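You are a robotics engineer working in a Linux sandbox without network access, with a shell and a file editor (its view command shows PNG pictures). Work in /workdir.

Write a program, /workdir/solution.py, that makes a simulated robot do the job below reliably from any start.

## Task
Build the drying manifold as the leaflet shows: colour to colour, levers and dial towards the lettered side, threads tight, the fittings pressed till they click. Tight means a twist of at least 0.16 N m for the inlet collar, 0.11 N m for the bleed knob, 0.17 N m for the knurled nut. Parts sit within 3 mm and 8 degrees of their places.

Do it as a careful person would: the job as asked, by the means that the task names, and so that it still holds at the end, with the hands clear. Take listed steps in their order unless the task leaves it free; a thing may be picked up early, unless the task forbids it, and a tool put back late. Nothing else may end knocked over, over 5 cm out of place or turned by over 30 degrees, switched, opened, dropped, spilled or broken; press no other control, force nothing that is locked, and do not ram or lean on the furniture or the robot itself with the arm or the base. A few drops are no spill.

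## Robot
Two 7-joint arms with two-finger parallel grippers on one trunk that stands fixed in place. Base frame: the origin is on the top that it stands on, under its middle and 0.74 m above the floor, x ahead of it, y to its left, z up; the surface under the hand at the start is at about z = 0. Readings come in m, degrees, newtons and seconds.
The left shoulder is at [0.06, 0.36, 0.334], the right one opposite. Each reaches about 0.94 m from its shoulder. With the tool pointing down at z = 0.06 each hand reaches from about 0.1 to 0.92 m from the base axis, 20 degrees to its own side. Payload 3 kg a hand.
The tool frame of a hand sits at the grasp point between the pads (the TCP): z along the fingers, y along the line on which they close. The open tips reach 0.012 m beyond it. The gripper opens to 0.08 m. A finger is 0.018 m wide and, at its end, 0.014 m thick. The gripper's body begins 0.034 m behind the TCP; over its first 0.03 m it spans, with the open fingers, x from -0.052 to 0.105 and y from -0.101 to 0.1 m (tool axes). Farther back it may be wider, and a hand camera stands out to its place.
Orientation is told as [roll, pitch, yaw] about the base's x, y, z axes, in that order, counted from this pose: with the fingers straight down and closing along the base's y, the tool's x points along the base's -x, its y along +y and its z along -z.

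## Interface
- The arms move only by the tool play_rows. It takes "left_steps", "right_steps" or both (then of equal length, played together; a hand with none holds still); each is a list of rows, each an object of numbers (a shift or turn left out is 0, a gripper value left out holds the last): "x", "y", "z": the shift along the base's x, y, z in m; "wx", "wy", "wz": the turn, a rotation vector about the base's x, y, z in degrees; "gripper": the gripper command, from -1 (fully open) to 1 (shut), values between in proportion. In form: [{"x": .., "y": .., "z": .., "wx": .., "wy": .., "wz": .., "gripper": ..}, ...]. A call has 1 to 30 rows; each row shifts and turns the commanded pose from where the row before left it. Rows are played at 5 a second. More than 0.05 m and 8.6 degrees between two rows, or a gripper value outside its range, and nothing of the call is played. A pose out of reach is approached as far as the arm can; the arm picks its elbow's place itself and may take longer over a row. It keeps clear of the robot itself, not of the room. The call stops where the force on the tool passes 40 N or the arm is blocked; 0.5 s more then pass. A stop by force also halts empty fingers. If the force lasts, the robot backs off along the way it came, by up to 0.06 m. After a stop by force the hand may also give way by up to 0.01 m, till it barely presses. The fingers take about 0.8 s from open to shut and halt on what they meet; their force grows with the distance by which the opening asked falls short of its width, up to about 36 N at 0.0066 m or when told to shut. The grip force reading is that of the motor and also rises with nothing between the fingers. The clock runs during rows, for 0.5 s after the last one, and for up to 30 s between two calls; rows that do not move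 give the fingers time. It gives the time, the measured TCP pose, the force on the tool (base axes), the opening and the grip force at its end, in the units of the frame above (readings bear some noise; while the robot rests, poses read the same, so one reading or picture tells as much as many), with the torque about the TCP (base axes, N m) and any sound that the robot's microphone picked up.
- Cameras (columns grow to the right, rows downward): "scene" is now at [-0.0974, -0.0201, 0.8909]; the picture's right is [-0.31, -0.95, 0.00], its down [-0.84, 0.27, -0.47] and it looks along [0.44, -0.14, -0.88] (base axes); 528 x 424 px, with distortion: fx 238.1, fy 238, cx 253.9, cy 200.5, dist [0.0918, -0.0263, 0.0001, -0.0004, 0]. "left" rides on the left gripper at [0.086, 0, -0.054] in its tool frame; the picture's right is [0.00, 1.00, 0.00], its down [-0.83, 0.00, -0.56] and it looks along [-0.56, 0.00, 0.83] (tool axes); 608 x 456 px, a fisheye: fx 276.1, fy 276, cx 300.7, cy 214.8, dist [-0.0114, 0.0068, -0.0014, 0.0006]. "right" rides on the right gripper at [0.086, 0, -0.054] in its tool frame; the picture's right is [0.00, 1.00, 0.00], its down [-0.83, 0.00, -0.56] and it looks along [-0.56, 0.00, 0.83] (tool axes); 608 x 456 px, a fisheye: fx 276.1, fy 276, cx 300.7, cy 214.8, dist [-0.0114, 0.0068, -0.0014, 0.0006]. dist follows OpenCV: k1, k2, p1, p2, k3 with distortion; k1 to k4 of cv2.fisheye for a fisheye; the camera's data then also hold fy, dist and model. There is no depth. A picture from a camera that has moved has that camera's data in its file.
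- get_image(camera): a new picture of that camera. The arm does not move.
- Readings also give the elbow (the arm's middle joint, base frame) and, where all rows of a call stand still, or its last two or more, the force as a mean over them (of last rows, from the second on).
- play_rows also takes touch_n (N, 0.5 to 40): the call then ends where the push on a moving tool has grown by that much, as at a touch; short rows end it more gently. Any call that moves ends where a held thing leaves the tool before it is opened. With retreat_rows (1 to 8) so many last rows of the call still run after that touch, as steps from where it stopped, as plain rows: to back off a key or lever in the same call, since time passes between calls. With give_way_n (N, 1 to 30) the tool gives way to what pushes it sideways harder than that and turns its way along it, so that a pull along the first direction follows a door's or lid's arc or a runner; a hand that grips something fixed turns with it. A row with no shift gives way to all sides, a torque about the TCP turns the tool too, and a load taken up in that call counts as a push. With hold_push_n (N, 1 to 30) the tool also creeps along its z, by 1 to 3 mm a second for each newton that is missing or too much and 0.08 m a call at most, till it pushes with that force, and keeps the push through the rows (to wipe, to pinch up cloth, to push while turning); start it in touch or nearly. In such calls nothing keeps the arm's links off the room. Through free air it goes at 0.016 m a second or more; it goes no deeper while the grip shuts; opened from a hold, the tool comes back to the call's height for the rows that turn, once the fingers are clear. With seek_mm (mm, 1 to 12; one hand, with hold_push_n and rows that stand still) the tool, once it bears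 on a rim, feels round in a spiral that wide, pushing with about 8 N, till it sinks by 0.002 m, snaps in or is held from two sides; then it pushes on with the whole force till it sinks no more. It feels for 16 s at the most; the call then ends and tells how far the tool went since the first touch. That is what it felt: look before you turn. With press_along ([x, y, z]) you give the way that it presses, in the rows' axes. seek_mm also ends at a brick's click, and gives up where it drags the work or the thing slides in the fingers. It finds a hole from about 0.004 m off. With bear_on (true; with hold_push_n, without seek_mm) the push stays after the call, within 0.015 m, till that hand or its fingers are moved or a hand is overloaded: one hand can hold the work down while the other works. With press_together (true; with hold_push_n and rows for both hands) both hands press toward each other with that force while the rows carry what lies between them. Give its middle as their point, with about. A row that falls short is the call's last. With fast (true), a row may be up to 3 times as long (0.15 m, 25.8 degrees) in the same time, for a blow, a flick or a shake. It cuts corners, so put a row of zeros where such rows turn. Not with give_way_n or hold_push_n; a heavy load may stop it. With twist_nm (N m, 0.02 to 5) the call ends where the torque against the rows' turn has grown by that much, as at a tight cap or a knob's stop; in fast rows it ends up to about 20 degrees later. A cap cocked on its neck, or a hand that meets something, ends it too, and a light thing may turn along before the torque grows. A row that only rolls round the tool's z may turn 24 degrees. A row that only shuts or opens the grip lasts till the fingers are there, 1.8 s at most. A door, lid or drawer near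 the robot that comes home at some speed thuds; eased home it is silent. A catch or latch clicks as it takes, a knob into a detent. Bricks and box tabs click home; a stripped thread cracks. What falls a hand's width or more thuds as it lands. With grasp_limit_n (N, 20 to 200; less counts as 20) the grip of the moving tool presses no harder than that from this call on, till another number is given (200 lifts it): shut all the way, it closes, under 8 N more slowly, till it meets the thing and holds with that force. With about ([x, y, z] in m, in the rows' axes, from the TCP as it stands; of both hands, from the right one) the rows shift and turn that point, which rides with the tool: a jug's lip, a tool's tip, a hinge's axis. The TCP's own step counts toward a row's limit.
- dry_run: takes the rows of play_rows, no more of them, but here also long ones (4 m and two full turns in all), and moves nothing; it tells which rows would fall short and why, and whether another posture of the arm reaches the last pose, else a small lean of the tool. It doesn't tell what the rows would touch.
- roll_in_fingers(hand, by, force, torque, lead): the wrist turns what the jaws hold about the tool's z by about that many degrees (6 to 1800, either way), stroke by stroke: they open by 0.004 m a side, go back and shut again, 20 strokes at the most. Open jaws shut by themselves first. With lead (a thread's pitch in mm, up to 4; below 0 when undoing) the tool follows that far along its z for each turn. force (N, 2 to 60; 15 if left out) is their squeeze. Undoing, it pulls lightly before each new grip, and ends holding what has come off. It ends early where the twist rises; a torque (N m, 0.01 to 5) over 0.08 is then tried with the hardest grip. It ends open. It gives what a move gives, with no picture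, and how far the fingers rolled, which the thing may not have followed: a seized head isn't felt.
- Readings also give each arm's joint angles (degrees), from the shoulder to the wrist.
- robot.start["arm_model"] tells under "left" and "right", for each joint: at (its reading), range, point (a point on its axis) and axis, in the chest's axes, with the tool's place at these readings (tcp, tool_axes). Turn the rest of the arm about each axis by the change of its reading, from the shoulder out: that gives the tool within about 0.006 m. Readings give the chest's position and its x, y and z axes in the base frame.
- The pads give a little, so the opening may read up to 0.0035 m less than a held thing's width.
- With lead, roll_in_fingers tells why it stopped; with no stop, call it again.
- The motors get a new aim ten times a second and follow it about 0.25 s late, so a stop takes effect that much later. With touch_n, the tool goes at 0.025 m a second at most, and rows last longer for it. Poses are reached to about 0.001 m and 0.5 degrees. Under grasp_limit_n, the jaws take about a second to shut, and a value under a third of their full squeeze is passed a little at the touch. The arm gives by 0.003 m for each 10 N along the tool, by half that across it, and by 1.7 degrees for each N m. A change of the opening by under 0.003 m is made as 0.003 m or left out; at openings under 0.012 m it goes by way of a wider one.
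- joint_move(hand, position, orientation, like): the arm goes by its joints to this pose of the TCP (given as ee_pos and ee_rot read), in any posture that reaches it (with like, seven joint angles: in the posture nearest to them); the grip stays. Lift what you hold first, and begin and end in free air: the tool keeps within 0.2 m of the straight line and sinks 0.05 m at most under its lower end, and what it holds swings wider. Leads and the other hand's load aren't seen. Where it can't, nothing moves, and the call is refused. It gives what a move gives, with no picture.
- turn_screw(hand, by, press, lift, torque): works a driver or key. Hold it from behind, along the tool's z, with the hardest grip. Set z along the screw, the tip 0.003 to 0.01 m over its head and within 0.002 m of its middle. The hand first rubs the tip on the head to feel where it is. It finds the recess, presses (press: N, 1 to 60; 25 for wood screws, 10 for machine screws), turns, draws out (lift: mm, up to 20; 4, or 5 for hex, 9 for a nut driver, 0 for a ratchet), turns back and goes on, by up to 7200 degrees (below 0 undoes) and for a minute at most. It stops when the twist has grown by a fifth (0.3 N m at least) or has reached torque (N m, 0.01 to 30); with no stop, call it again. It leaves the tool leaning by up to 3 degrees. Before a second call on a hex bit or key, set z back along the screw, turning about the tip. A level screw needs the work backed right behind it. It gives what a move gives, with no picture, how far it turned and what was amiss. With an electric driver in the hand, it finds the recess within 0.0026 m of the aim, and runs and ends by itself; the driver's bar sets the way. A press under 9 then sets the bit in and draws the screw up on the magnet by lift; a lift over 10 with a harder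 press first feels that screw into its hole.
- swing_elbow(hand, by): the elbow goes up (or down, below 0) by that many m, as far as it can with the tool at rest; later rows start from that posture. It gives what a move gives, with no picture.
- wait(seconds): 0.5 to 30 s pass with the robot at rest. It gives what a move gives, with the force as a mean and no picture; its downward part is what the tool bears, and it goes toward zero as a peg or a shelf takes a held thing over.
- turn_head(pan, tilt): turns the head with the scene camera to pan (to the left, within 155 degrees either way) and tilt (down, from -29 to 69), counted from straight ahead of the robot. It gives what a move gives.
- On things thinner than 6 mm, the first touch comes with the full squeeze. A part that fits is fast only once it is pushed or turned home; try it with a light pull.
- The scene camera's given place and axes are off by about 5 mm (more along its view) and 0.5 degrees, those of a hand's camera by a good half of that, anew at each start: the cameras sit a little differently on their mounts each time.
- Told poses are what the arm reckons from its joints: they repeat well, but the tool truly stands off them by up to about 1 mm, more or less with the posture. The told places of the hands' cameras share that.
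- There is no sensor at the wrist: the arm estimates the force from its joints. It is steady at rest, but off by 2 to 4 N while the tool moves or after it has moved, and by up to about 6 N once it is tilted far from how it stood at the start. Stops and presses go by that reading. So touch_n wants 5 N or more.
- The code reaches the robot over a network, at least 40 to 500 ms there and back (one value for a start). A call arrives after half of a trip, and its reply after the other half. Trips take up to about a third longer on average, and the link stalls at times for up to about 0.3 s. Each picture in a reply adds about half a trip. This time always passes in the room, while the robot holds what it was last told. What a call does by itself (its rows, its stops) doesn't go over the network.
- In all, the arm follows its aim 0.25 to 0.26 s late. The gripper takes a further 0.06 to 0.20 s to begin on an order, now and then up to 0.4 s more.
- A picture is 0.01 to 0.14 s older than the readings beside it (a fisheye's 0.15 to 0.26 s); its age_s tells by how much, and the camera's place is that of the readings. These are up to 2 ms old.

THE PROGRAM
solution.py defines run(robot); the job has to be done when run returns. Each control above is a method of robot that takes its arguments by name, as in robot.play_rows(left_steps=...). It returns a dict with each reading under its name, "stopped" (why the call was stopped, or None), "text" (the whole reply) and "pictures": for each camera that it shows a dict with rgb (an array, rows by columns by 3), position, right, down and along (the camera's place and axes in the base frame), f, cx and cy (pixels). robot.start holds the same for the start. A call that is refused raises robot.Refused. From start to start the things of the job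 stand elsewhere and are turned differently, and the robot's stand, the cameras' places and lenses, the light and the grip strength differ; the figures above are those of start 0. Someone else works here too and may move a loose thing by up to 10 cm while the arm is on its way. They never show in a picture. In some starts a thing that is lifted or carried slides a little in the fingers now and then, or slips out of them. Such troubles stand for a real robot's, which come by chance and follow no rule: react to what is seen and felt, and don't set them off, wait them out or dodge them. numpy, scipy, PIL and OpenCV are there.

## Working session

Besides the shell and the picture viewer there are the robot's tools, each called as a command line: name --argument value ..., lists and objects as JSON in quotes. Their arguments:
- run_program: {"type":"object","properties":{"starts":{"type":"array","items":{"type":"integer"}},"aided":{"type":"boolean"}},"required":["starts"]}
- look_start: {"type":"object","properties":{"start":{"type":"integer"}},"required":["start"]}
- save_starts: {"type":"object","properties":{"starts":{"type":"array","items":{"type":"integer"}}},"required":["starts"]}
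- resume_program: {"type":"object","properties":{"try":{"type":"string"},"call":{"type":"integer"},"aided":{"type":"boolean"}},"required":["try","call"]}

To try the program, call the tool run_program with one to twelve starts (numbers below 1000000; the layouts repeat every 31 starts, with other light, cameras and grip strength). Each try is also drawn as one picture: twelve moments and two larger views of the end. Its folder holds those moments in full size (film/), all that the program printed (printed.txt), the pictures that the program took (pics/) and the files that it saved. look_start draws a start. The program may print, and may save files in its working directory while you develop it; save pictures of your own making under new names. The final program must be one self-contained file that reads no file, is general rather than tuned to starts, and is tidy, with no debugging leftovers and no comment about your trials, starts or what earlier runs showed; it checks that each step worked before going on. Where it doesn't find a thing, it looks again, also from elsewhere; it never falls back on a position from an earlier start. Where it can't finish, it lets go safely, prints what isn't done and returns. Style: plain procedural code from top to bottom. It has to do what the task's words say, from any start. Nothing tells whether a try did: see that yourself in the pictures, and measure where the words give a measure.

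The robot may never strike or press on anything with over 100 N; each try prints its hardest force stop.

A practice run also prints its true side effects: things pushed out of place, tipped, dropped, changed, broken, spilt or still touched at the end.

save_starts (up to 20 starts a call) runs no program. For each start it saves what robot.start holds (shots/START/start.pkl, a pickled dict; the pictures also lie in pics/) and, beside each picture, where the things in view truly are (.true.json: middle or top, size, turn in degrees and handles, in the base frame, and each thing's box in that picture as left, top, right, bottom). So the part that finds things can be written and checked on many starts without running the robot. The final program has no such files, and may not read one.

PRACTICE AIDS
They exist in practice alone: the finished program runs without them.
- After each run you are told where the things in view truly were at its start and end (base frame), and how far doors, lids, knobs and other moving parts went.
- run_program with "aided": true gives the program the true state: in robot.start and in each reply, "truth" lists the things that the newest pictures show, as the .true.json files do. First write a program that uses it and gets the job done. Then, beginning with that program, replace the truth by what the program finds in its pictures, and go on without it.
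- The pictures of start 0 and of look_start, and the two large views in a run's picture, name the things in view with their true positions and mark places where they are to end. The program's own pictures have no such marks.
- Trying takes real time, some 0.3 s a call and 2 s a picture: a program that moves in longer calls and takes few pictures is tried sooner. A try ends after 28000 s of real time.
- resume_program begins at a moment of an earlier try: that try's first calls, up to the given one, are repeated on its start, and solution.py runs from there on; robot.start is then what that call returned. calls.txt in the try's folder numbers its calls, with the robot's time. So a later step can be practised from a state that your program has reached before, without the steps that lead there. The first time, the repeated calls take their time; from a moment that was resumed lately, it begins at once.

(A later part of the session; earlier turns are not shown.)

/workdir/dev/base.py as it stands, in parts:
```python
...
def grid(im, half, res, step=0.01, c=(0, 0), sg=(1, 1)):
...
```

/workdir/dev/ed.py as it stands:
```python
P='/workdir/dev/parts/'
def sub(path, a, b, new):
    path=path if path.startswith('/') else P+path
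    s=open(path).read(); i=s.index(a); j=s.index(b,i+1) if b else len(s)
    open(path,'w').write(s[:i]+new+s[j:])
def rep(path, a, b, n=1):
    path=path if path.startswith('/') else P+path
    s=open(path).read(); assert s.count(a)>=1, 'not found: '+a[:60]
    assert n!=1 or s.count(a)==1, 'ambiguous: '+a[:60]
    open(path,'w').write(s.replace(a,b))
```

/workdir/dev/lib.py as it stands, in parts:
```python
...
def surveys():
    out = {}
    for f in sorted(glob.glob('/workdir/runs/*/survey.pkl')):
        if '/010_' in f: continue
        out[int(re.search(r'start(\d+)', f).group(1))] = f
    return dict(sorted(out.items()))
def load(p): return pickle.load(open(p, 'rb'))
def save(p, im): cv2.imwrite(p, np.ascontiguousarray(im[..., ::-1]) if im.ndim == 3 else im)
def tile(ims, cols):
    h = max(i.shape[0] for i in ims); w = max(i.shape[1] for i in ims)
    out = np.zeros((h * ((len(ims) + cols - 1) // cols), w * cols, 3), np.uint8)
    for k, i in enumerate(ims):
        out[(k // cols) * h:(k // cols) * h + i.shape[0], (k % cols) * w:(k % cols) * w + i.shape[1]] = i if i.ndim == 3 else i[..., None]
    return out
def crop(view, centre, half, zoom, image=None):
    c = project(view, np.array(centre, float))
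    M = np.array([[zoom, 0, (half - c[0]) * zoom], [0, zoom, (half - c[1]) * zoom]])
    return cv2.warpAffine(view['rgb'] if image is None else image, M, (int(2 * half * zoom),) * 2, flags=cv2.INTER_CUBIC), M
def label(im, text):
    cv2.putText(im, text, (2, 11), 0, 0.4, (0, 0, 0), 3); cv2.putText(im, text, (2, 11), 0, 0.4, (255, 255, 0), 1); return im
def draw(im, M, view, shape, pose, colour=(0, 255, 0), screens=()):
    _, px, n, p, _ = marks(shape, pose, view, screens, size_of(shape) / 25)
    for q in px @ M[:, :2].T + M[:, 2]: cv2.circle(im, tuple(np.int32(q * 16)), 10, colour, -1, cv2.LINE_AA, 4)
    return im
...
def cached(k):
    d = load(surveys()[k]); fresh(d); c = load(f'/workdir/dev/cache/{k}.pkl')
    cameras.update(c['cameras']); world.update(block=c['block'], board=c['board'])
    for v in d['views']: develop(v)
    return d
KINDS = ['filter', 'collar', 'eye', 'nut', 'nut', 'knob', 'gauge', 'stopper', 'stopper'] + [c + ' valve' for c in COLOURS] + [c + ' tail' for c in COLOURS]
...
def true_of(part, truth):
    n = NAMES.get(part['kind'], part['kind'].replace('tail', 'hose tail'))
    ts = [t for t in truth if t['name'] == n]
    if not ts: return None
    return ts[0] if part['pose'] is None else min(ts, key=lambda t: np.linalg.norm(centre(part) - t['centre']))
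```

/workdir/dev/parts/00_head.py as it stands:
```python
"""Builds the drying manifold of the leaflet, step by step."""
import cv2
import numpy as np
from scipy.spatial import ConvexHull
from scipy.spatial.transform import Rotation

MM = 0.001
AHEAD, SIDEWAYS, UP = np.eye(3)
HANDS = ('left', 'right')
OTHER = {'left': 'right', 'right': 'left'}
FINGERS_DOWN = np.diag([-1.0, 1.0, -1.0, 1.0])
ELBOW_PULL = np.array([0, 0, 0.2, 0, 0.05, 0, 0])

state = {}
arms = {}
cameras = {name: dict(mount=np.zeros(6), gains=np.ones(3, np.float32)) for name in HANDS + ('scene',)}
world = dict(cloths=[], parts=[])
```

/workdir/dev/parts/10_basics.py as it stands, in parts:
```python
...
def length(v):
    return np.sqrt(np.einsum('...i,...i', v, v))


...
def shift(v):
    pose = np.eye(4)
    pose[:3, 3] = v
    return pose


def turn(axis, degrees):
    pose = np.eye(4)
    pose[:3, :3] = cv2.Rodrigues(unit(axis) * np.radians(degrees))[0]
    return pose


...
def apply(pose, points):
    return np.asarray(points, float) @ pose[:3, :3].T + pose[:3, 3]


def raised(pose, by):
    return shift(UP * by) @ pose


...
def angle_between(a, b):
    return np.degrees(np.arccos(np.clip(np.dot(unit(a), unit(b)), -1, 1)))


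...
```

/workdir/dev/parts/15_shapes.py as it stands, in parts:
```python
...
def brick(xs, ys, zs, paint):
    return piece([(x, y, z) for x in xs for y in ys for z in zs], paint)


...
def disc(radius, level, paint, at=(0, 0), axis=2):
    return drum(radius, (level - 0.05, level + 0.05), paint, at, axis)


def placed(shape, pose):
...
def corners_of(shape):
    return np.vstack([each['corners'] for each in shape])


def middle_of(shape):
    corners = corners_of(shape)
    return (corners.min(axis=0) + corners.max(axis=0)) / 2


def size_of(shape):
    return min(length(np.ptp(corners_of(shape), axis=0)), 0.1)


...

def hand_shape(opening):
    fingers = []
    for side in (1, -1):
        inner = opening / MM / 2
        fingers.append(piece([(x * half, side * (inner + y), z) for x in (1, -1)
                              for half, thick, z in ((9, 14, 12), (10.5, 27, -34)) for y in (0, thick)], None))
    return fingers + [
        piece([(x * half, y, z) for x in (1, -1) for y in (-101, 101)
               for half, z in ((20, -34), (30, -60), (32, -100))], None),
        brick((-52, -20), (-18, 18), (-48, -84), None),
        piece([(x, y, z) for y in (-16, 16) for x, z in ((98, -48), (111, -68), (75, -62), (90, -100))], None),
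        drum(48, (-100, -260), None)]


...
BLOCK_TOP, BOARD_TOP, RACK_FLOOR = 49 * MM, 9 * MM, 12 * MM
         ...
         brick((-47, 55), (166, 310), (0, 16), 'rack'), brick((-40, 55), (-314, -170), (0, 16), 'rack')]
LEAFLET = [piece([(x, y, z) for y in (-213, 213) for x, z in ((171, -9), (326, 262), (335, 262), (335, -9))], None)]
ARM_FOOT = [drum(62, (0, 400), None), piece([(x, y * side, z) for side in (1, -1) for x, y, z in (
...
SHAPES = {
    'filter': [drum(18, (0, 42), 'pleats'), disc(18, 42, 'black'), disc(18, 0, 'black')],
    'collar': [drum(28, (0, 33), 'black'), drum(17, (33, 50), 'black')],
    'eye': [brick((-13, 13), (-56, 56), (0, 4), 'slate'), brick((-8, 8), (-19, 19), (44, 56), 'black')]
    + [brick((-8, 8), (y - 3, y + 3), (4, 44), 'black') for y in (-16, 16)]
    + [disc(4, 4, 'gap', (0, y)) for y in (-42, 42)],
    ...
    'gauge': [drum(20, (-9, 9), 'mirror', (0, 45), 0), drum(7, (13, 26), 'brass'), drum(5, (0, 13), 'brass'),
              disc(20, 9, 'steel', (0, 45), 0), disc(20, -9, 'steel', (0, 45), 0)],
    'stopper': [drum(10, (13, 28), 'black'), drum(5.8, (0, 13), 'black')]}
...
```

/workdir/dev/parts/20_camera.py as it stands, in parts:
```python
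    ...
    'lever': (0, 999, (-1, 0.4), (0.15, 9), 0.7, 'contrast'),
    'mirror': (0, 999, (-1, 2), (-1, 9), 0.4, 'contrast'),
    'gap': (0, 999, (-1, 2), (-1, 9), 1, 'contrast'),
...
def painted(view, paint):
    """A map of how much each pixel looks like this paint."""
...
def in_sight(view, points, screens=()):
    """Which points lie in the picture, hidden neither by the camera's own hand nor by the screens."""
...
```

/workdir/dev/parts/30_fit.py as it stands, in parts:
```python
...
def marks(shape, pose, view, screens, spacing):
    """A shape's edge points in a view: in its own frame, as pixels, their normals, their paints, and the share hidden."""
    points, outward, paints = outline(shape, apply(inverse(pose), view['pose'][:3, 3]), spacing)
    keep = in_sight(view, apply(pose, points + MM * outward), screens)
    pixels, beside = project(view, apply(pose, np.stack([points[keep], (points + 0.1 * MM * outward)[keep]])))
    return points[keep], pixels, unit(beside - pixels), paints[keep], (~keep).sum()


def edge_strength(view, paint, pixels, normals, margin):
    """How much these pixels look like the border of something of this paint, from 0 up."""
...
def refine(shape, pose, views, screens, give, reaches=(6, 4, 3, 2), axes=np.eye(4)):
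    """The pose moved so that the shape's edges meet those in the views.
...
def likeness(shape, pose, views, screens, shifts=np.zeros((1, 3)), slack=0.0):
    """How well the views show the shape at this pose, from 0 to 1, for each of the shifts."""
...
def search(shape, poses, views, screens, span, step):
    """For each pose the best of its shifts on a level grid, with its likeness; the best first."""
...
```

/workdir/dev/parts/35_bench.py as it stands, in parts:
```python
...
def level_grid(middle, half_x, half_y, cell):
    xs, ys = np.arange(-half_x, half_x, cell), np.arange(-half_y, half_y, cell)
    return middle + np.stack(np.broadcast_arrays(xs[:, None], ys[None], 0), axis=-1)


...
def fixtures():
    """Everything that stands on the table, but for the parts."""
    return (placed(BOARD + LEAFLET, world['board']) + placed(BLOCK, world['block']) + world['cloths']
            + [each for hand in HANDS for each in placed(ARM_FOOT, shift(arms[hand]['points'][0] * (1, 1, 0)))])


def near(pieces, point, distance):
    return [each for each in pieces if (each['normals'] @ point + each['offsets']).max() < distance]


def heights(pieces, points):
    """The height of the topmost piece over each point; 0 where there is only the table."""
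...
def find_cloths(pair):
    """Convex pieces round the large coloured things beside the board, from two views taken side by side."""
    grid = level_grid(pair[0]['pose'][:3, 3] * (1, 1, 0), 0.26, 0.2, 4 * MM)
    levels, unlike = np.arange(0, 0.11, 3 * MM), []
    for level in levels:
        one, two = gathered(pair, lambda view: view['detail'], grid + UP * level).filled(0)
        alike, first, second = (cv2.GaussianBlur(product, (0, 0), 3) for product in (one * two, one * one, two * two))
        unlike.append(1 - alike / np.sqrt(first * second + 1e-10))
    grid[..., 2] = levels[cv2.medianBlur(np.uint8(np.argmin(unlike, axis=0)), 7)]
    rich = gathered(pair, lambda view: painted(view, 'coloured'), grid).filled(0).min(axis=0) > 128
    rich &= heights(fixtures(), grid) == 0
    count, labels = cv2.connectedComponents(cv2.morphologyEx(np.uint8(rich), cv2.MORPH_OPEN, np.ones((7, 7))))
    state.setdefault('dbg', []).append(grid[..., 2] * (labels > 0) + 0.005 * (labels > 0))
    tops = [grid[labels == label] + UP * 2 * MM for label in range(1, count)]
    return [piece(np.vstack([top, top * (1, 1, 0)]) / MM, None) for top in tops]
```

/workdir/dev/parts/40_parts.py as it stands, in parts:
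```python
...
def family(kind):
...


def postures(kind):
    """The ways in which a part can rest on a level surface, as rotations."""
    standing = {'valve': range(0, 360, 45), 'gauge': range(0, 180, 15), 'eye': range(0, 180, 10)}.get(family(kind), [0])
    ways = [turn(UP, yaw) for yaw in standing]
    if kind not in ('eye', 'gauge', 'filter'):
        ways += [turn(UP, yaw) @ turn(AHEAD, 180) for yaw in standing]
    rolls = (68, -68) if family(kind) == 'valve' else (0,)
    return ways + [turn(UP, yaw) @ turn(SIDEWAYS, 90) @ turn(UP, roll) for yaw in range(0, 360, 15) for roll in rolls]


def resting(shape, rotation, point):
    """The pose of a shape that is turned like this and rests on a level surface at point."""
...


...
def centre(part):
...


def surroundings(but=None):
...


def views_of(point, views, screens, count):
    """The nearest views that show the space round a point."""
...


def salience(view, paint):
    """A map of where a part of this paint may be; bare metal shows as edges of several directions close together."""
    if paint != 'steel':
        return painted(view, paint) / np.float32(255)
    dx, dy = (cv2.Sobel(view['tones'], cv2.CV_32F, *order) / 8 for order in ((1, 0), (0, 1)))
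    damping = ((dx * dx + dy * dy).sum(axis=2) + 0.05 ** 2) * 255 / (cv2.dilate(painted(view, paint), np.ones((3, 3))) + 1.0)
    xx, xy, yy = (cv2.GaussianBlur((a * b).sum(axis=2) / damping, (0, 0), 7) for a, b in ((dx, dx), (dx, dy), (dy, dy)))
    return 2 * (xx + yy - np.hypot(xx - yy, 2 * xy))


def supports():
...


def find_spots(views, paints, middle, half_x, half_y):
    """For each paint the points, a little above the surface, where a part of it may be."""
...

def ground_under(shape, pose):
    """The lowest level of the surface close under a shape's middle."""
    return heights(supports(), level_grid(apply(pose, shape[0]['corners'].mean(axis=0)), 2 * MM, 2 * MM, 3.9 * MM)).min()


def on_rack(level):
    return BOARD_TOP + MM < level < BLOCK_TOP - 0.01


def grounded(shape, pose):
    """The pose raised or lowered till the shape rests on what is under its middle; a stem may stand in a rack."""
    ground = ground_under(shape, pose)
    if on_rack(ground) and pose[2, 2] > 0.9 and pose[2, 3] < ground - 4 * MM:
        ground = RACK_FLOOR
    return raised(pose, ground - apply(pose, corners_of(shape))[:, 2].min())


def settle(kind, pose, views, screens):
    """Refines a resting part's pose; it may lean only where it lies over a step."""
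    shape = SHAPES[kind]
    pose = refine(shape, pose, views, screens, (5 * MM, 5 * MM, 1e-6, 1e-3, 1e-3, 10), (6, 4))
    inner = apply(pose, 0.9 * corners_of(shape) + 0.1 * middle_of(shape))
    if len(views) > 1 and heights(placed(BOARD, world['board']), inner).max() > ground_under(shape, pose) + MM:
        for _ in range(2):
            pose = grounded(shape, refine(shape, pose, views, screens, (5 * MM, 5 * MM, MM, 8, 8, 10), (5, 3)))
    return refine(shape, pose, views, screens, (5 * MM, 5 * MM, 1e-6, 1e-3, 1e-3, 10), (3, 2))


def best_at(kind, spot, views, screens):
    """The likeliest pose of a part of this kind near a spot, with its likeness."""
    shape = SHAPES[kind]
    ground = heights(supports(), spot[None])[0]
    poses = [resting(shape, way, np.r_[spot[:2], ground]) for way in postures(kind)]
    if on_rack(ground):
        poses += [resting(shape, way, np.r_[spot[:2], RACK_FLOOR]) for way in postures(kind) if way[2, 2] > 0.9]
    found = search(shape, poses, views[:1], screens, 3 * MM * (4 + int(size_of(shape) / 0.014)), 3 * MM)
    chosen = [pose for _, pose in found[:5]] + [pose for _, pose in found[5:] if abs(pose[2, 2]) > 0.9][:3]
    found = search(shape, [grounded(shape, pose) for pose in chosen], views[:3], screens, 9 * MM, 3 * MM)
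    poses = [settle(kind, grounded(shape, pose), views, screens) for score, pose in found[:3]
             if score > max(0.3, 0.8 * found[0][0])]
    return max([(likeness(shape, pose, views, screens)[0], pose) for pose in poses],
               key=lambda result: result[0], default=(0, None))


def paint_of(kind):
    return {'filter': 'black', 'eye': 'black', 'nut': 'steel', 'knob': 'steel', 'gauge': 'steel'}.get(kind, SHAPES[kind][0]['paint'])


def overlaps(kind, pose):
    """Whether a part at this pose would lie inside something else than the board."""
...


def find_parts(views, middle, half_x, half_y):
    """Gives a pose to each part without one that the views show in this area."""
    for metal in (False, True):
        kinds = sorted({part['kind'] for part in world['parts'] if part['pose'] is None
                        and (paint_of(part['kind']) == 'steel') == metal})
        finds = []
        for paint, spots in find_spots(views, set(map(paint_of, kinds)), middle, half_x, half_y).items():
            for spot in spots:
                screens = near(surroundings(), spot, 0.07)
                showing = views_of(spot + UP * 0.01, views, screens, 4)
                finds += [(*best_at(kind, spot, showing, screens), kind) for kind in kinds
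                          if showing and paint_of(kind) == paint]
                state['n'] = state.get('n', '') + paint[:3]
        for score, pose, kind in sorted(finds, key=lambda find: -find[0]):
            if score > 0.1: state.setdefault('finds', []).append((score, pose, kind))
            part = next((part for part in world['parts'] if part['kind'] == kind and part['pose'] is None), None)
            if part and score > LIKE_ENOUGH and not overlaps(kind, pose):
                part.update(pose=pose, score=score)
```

View /tmp/a.png

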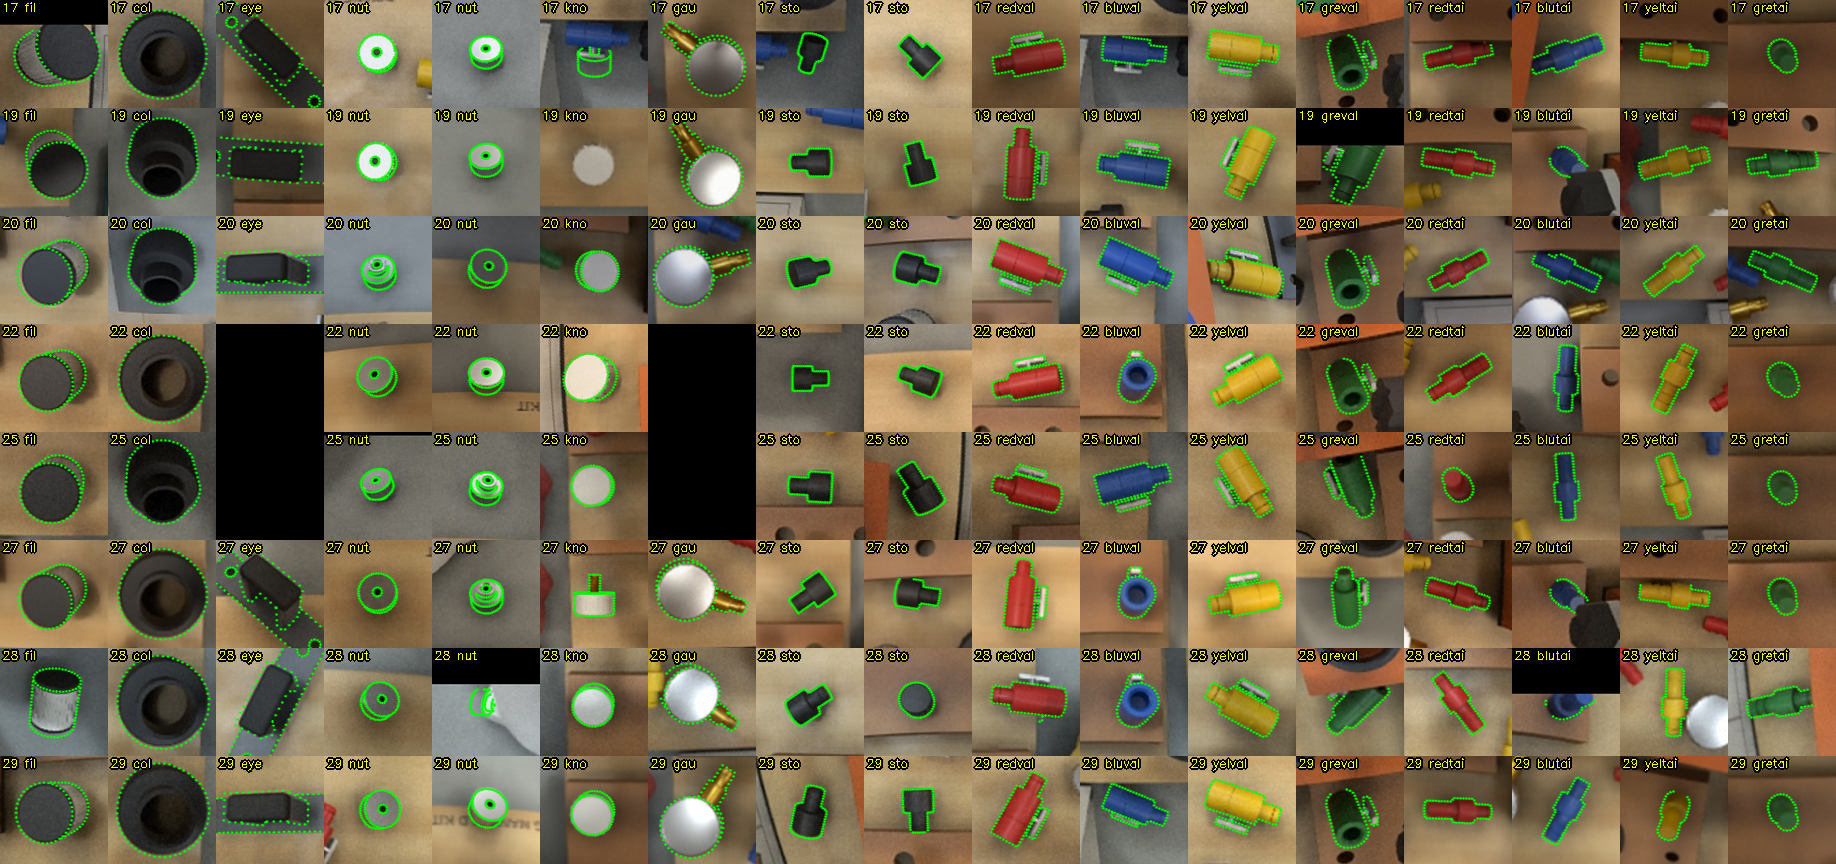

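View /tmp/c.png

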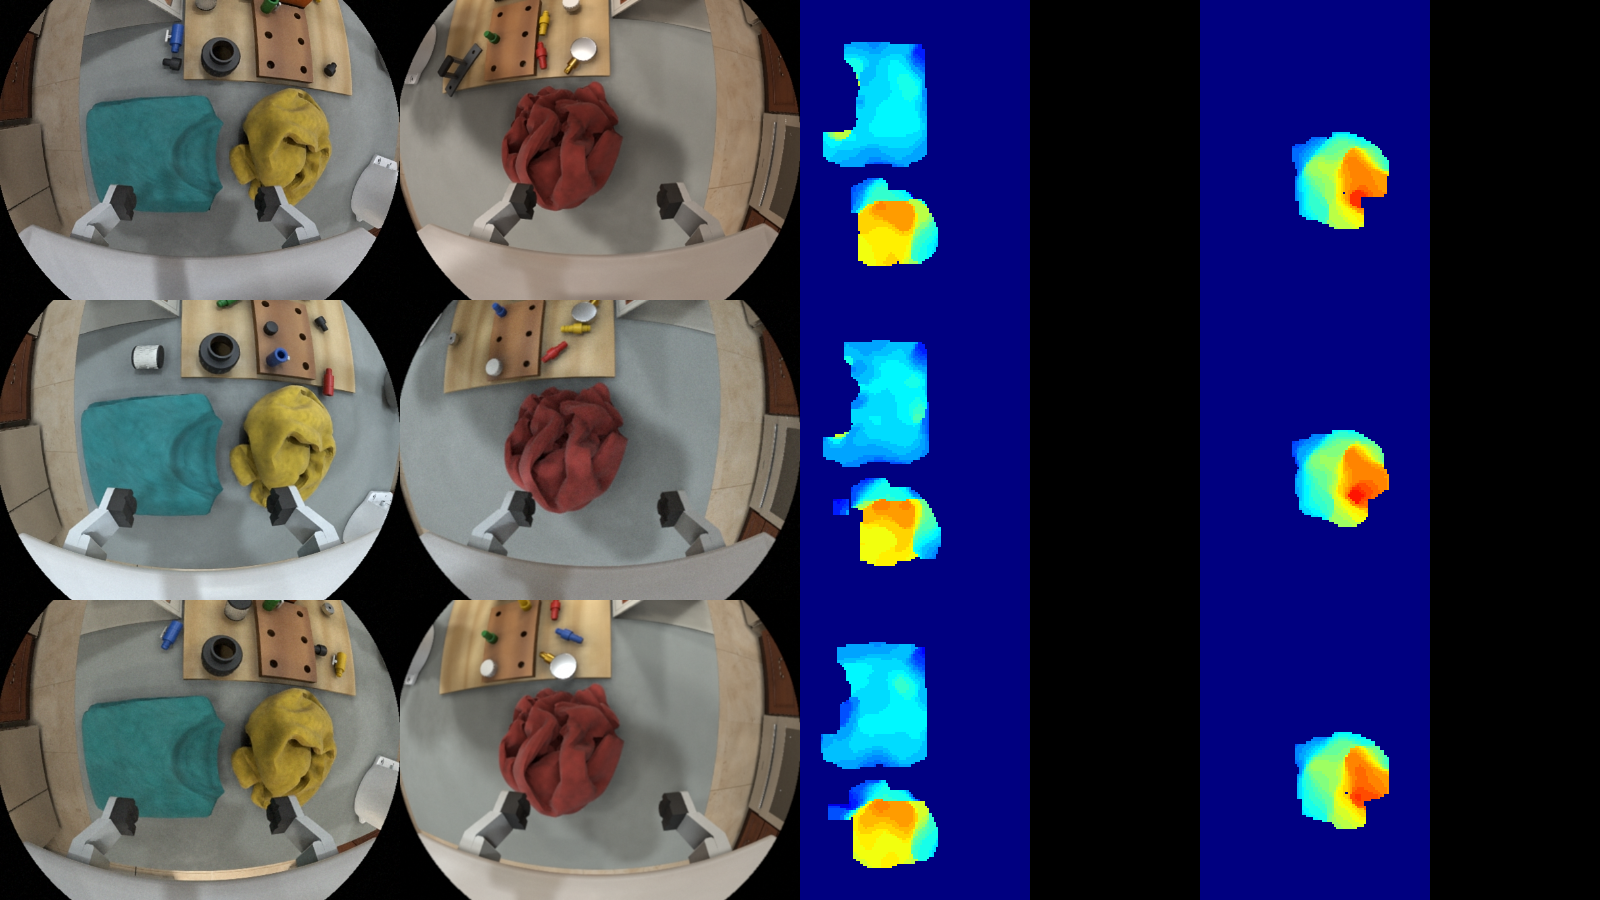

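```bash
cd /workdir; export OMP_NUM_THREADS=1 OPENBLAS_NUM_THREADS=1; cat > /tmp/t1.py <<'E'
exec(open('/workdir/dev/lib.py').read())
ims=[]
for k,name in ((17,'bleed knob'),(19,'bleed knob'),(22,'pressure gauge'),(25,'pressure gauge'),(28,'knurled nut'),(28,'pleated filter')):
    d=cached(k); V=d['views'][1:]
    t=[t for t in d['truth'] if t['name']==name]
    c=np.array(min(t,key=lambda t:t['centre'][1])['centre'])
    vs=sorted([v for v in V if in_sight(v,c[None],fixtures())[0]],key=lambda v:length(v['pose'][:3,3]-c))[:5]
    row=[]
    for v in vs:
        row.append(label(crop(v,c,40,2)[0],f'{k} {length(v["pose"][:3,3]-c):.2f}'))
        row.append(crop(v,c,40,2,np.uint8(np.clip(salience(v,'steel')*255,0,255)))[0])
    ims+=row+[np.zeros((160,160,3),np.uint8)]*(10-len(row))
save('/tmp/a.png',tile(ims,10))
E
python /tmp/t1.py
```

```text
(no output)
```

View /tmp/a.png

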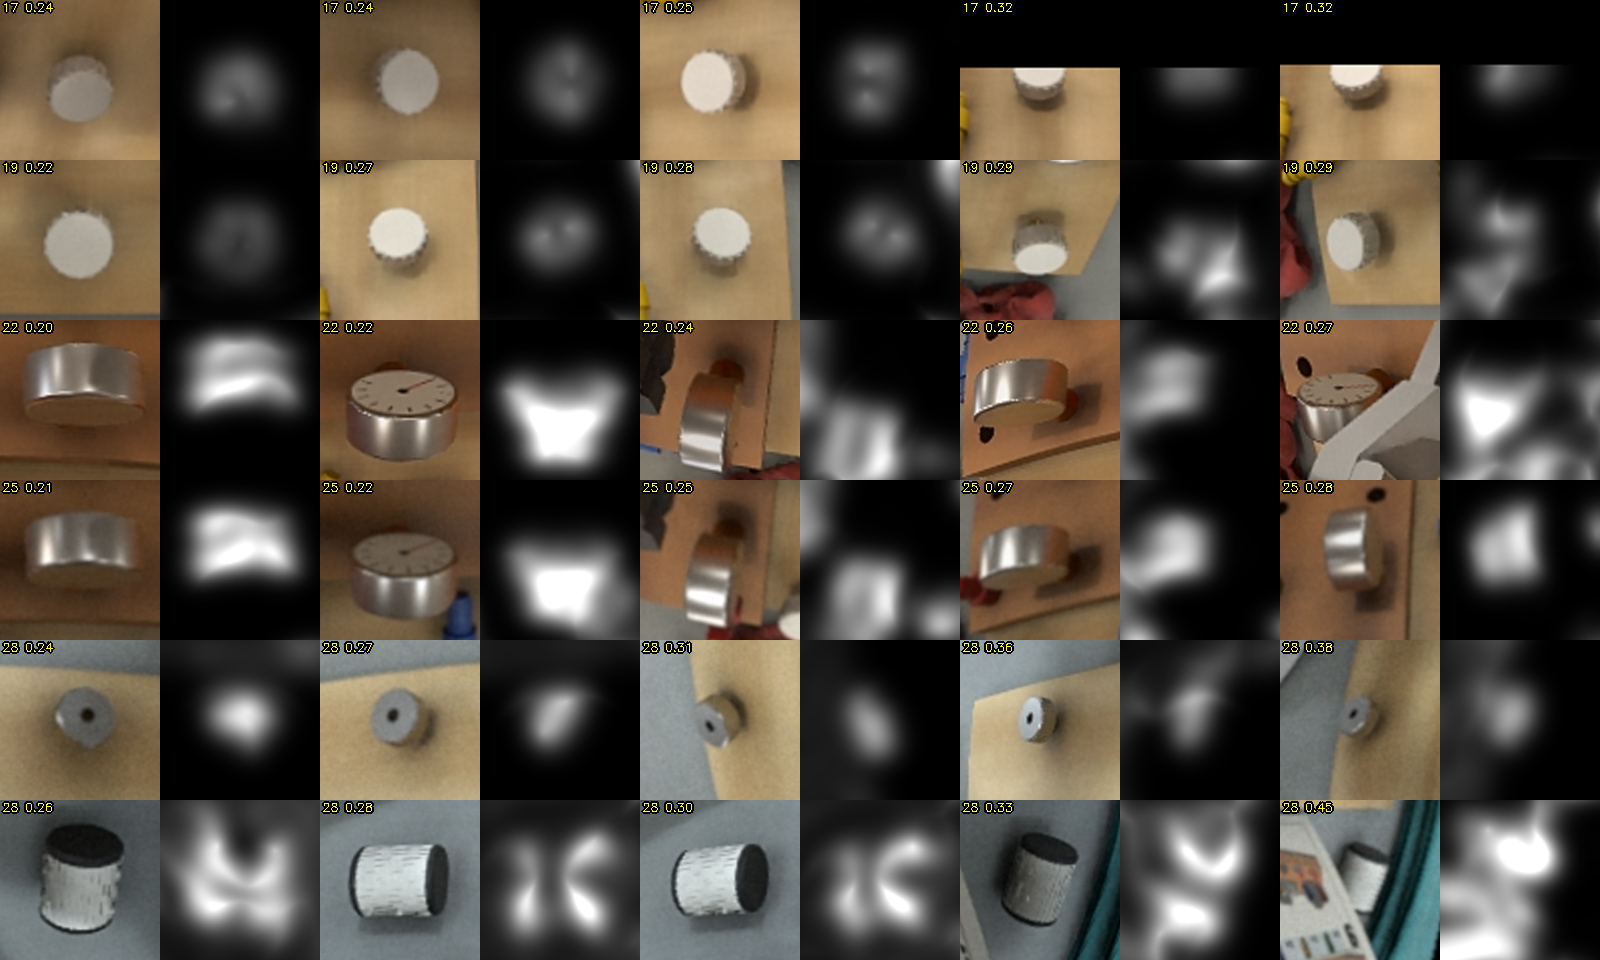

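```bash
cd /workdir; export OMP_NUM_THREADS=1 OPENBLAS_NUM_THREADS=1; python - <<'E'
exec(open('dev/ed.py').read())
rep('40_parts.py','''    """A map of where a part of this paint may be; bare metal shows as edges of several directions close together."""
    if paint != 'steel':
        return painted(view, paint) / np.float32(255)
''','''    """A map of where a part of this paint may be.

    Bare metal shows as a grey patch on something else, or as edges of several directions close together."""
    patches = painted(view, paint) / np.float32(255)
    if paint != 'steel':
        return patches
''')
rep('40_parts.py','''    return 2 * (xx + yy - np.hypot(xx - yy, 2 * xy))''','''    alone = cv2.GaussianBlur(patches, (0, 0), 5) - 1.5 * cv2.GaussianBlur(patches, (0, 0), 24)
    return np.maximum(2 * (xx + yy - np.hypot(xx - yy, 2 * xy)), alone)''')
rep('15_shapes.py','''disc(20, 9, 'steel', (0, 45), 0), disc(20, -9, 'steel', (0, 45), 0)]''','''disc(20, 9, 'face', (0, 45), 0), disc(20, -9, 'face', (0, 45), 0), disc(2.2, 9.2, 'hole', (0, 45), 0)]''')
rep('20_camera.py',"""    'mirror':""","""    'face': (0, 999, (-1, 0.7), (0.14, 9), 0.7, 'contrast'),
    'mirror':""")
rep('40_parts.py',"'gauge': range(0, 180, 15)","'gauge': range(0, 360, 15)")
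rep('40_parts.py',"rolls = (68, -68) if family(kind) == 'valve' else (0,)","rolls = {'valve': (68, -68), 'gauge': (0, 180)}.get(family(kind), [0])")
E
cat > /tmp/t2.py <<'E'
exec(open('/workdir/dev/lib.py').read())
from multiprocessing import Pool
def one(k):
    d=cached(k); V=d['views'][1:]; world.update(load(f'/workdir/dev/cache/w{k}.pkl')); state['finds']=[]; t0=time.time()
    for p in world['parts']:
        if p['kind'] in ('gauge','knob','nut'): p['pose']=None
    find_parts(V,world['board'][:3,3]+[0.02,0,0],0.3,0.4)
    out=f'{k} {time.time()-t0:.0f}s '
    for p in world['parts']:
        if p['kind'] not in ('gauge','knob','nut'): continue
        t=true_of(p,d['truth'])
        if p['pose'] is None: out+=p['kind']+' MISSING '; continue
        rival=max([s for s,P,kk in state['finds'] if kk==p['kind'] and not overlaps(kk,P)],default=0)
        out+=f"{p['kind']} {p['score']*100:.0f}/{rival*100:.0f} e{np.linalg.norm(centre(p)-t['centre'])*1000:.1f} "+(f"x{p['pose'][:3,0]} " if p['kind']=='gauge' else '')
    print(out,flush=True)
Pool(2).map(one,[17,19,22,25,28,29],1)
E
python /tmp/t2.py
```

```text
17 45s nut 90/43 e0.6 nut 84/43 e0.4 knob 78/26 e0.8 gauge 76/33 e0.9 x[-0. -0. -1.] 
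19 48s nut 87/48 e0.5 nut 81/48 e0.4 knob 80/0 e1.2 gauge 72/39 e0.8 x[-0.  0. -1.] 
25 41s nut 88/33 e0.7 nut 72/33 e0.4 knob 82/35 e0.4 gauge 63/36 e0.6 x[-1.  0. -0.] 
22 56s nut 85/45 e1.5 nut 80/45 e2.6 knob 85/36 e1.4 gauge 39/38 e568.6 x[-0.21 -0.98  0.05] 
28 41s nut 80/42 e1.2 nut 45/42 e157.4 knob 85/62 e1.4 gauge 73/35 e1.0 x[ 0.  0. -1.] 
29 38s nut 86/27 e0.4 nut 68/27 e2.3 knob 84/0 e1.7 gauge 77/37 e1.2 x[ 0. -0. -1.] 
```

```bash
cd /workdir; export OMP_NUM_THREADS=1 OPENBLAS_NUM_THREADS=1; cat > /tmp/t3.py <<'E'
exec(open('/workdir/dev/lib.py').read())
k=22
d=cached(k); V=d['views'][1:]; world.update(load(f'/workdir/dev/cache/w{k}.pkl'))
for p in world['parts']:
    if p['kind'] in ('gauge',): p['pose']=None
sp=find_spots(V,['steel'],world['board'][:3,3]+[0.02,0,0],0.3,0.4)['steel']
c=np.array([0.393,-0.422,0.012]); np.set_printoptions(precision=3)
print(len(sp),sp[length(sp-c)<0.06])
P=shift(c)@turn(UP,180); sc=near(surroundings(),c,.07)
for s in sp[length(sp-c)<0.06]:
    vs=views_of(s+UP*.01,V,sc,4); print([round(likeness(SHAPES['gauge'],P,[v],sc)[0],2) for v in vs], best_at('gauge',s,vs,sc))
print(sp.round(2)[:,:2].tolist())
k=28
d=cached(k); V=d['views'][1:]; world.update(load(f'/workdir/dev/cache/w{k}.pkl'))
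c=np.array([0.19,-0.359,0.02]); ims=[]
for v in sorted(V,key=lambda v:length(v['pose'][:3,3]-c))[:6]:
    ims.append(label(crop(v,c,70,2)[0],str(in_sight(v,c[None],fixtures()))))
save('/tmp/a.png',tile(ims,6))
E
python /tmp/t3.py
```

```text
25 [[ 0.384 -0.425  0.033]]
[np.float64(0.31), np.float64(0.53), np.float64(0.3), np.float64(0.28)] (np.float64(0.3058977543931546), array([[ 1.   ,  0.025, -0.   ,  0.392],
       [-0.025,  1.   ,  0.   , -0.423],
       [ 0.   , -0.   ,  1.   ,  0.012],
       [ 0.   ,  0.   ,  0.   ,  1.   ]]))
[[0.08, -0.45], [0.08, -0.27], [0.17, -0.48], [0.17, -0.45], [0.17, -0.28], [0.17, -0.24], [0.18, -0.39], [0.22, -0.5], [0.3, 0.15], [0.33, 0.14], [0.37, -0.15], [0.37, -0.11], [0.37, -0.51], [0.38, -0.42], [0.4, 0.15], [0.46, 0.21], [0.47, -0.51], [0.48, 0.15], [0.52, -0.51], [0.53, 0.14], [0.53, -0.4], [0.54, 0.04], [0.56, 0.09], [0.57, 0.13], [0.68, 0.05]]
```

View /tmp/a.png

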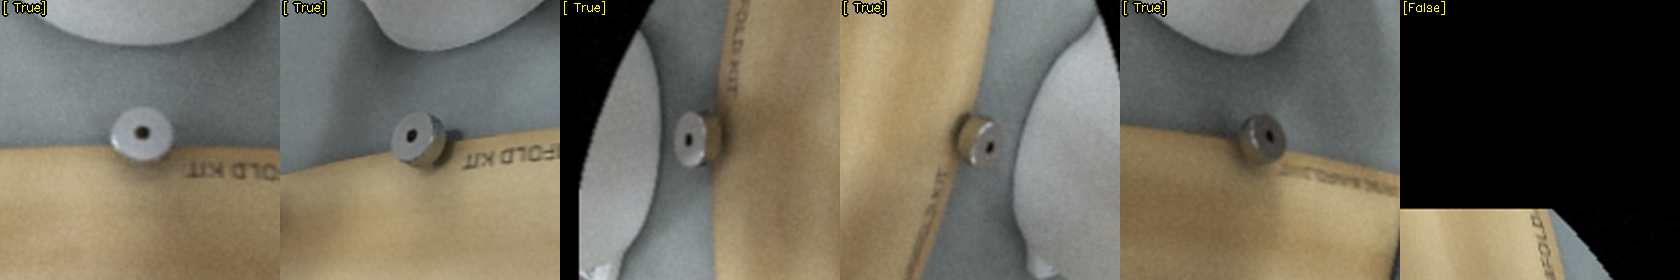

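```bash
cd /workdir; export OMP_NUM_THREADS=1 OPENBLAS_NUM_THREADS=1; cat > /tmp/t3.py <<'E'
exec(open('/workdir/dev/lib.py').read())
ims=[]
for k in (22,25):
    d=cached(k); V=d['views'][1:]; world.update(load(f'/workdir/dev/cache/w{k}.pkl'))
    for p in world['parts']:
        if p['kind'] in ('gauge',): p['pose']=None
    c=np.array([0.393,-0.422,0.012]); P=shift(c)@turn(UP,180); sc=near(surroundings(),c,.07); S=SHAPES['gauge']
    vs=views_of(c+UP*.03,V,sc,4); P=refine(S,P,vs,sc,(.003,.003,.002,1,1,5)); print(P[:3,3]*1000)
    for v in vs:
        im,M=crop(v,c+UP*.04,45,4)
        _,px,n,pa,h=marks(S,P,v,sc,size_of(S)/20)
        for q,m,a in zip(px,n,pa):
            s=edge_strength(v,a,q[None],m[None],1.5)[0]/0.3
            q=q@M[:,:2].T+M[:,2]; cv2.circle(im,tuple(np.int32(q)),2,(int(255*(1-min(s,1))),int(255*min(s,1)),0),-1)
        ims.append(label(im,f'{likeness(S,P,[v],sc)[0]:.2f} h{h}'))
save('/tmp/a.png',tile(ims,4))
E
python /tmp/t3.py
```

```text
[ 392.12 -422.82   12.7 ]
[ 393.19 -421.86   11.83]
```

View /tmp/a.png

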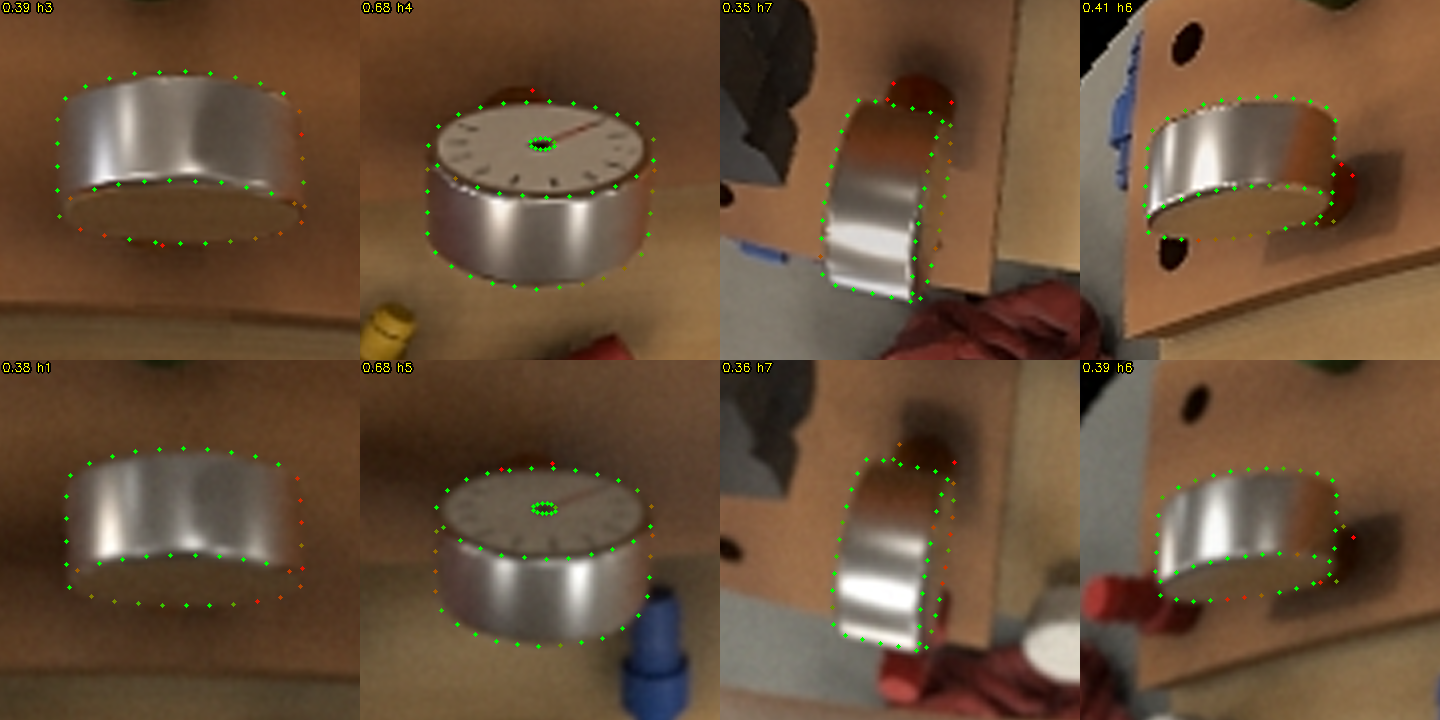

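```bash
cd /workdir; export OMP_NUM_THREADS=1 OPENBLAS_NUM_THREADS=1; python - <<'E'
exec(open('dev/ed.py').read())
sub('40_parts.py','def ground_under','def paint_of','''def on_rack(level):
    return BOARD_TOP + MM < level < BLOCK_TOP - 0.01


def groundings(shape, pose):
    """The pose raised or lowered onto each surface that lies under the shape's middle; a stem may stand in a rack."""
    under = level_grid(apply(pose, shape[0]['corners'].mean(axis=0)), 3 * MM, 3 * MM, 5.9 * MM)
    grounds = set(heights(supports(), under).round(3).ravel())
    if on_rack(max(grounds)) and pose[2, 2] > 0.9 and pose[2, 3] < max(grounds) - 4 * MM:
        grounds = [RACK_FLOOR]
    return [raised(pose, ground - apply(pose, corners_of(shape))[:, 2].min()) for ground in grounds]


def settle(shape, pose, views, screens):
    """Refines a resting part's pose; it may lean only where it lies over a step."""
    pose = refine(shape, pose, views, screens, (5 * MM, 5 * MM, 1e-6, 1e-3, 1e-3, 10), (6, 4))
    inner = apply(pose, 0.9 * corners_of(shape) + 0.1 * middle_of(shape))
    if len(views) > 1 and np.ptp(heights(supports(), inner)) > MM:
        return refine(shape, pose, views, screens, (5 * MM, 5 * MM, 3 * MM, 10, 10, 10), (5, 5, 4, 3, 2))
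    return refine(shape, pose, views, screens, (5 * MM, 5 * MM, 1e-6, 1e-3, 1e-3, 10), (3, 2))


def best_at(kind, spot, views, screens):
    """The likeliest pose of a part of this kind near a spot, with its likeness."""
    shape = SHAPES[kind]
    ground = heights(supports(), spot[None])[0]
    poses = [resting(shape, way, np.r_[spot[:2], ground]) for way in postures(kind)]
    if on_rack(ground):
        poses += [resting(shape, way, np.r_[spot[:2], RACK_FLOOR]) for way in postures(kind) if way[2, 2] > 0.9]
    found = search(shape, poses, views[:1], screens, 3 * MM * (4 + int(size_of(shape) / 0.014)), 3 * MM)
    poses = [pose for _, pose in found[:5]] + [pose for _, pose in found[5:] if abs(pose[2, 2]) > 0.9][:3]
    if kind == 'gauge':
        poses += [pose @ turn(UP, 180) for pose in poses]
    found = search(shape, [each for pose in poses for each in groundings(shape, pose)], views[:3], screens, 9 * MM, 3 * MM)
    poses = [settle(shape, pose, views, screens) for score, pose in found[:3] if score > max(0.3, 0.8 * found[0][0])]
    return max([(likeness(shape, pose, views, screens)[0], pose) for pose in poses],
               key=lambda result: result[0], default=(0, None))


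''')
rep('40_parts.py',"'gauge': range(0, 360, 15)","'gauge': range(0, 180, 15)")
rep('40_parts.py',"rolls = {'valve': (68, -68), 'gauge': (0, 180)}.get(family(kind), [0])","rolls = (68, -68) if family(kind) == 'valve' else (0,)")
rep('40_parts.py',"                state['n'] = state.get('n', '') + paint[:3]\n","")
rep('40_parts.py',"            if score > 0.1: state.setdefault('finds', []).append((score, pose, kind))\n","")
rep('35_bench.py',"    state.setdefault('dbg', []).append(grid[..., 2] * (labels > 0) + 0.005 * (labels > 0))\n","")
rep('15_shapes.py','''def hand_shape(opening):''','''def separations(one, two):
    """For each piece of one shape how far each piece of the other lies outside its farthest face."""
    beyond = np.vstack([each['normals'] for each in one]) @ corners_of(two).T
    beyond = np.minimum.reduceat(beyond, np.cumsum([0] + [len(each['corners']) for each in two[:-1]]), axis=1)
    beyond += np.concatenate([each['offsets'] for each in one])[:, None]
    return np.maximum.reduceat(beyond, np.cumsum([0] + [len(each['normals']) for each in one[:-1]]), axis=0)


def clearance(one, two):
    """The least gap between two shapes, below 0 where they overlap."""
    return np.maximum(separations(one, two), separations(two, one).T).min()


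@functools.lru_cache(maxsize=200)
def hand_shape(opening):''')
rep('00_head.py','import cv2\n','import functools\n\nimport cv2\n')
rep('15_shapes.py','''LEAFLET = [''','''TABLE = [brick((-2000, 2000), (-2000, 2000), (-500, 0), None)]
LEAFLET = [''')
E
cat > dev/t_find.py <<'E'
exec(open('/workdir/dev/lib.py').read())
from multiprocessing import Pool
_b=best_at
def best_at(kind,*a):
    r=_b(kind,*a); state['finds'].append((*r,kind)); return r
def one(k):
    d=cached(k); V=d['views'][1:]; t0=time.time(); state['finds']=[]
    if len(V)==16: world['cloths']=find_cloths(V[0:2]); world['cloths']=world['cloths']+find_cloths(V[8:10])
    else:
        w=load('/workdir/dev/cache/w22.pkl'); world['cloths']=placed(w['cloths'],shift([0,world['board'][1,3]-w['board'][1,3],0]))
    world['parts']=[dict(kind=x,pose=None) for x in KINDS]
    find_parts(V,world['board'][:3,3]+[0.02,0,0],0.3,0.4)
    out=f'{k}: {time.time()-t0:.0f}s '; ims=[]
    for p in world['parts']:
        t=true_of(p,d['truth']); nm=''.join(w[:3] for w in p['kind'].split())
        if p['pose'] is None: out+=f'**{nm} MISSING** '; c=np.array(t['centre']) if t else None
        else:
            c=centre(p); tilt=angle_between(p['pose'][:3,2],UP)
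            e=np.linalg.norm(c-t['centre'])*1000 if t else 0
            bad=t and (e>2.5 or abs(tilt-t['tilt'])>6)
            rival=max([s for s,P,kk in state['finds'] if s>0 and kk==p['kind'] and not overlaps(kk,P)],default=0)
            if bad or p['score']<rival+.2: out+=f"{nm} {p['score']*100:.0f}/{rival*100:.0f}"+(f'**({e:.1f},{tilt:.0f}v{t["tilt"]})**' if bad else '')+' '
        if c is not None:
            sc=near(surroundings(p),c,.07); vs=views_of(c+UP*.01,V,sc,1)
            if vs:
                im,M=crop(vs[0],c,45,1.2)
                if p['pose'] is not None: draw(im,M,vs[0],SHAPES[p['kind']],p['pose'],screens=sc)
                ims.append(label(im,f'{k} {nm}')); continue
        ims.append(np.zeros((108,108,3),np.uint8))
    print(out,flush=True)
    pickle.dump(world,open(f'/workdir/dev/cache/w{k}.pkl','wb'))
    return ims
if __name__=='__main__':
    ks=[int(a) for a in sys.argv[1:]] or list(surveys())
    R=Pool(2).map(one,ks,1)
    save('/tmp/a.png',tile(sum(R[:9],[]),17))
    if len(R)>9: save('/tmp/b.png',tile(sum(R[9:18],[]),17))
E
nohup python dev/t_find.py > /tmp/find.log 2>&1 &
sleep 1; echo started
```

```text
started
```

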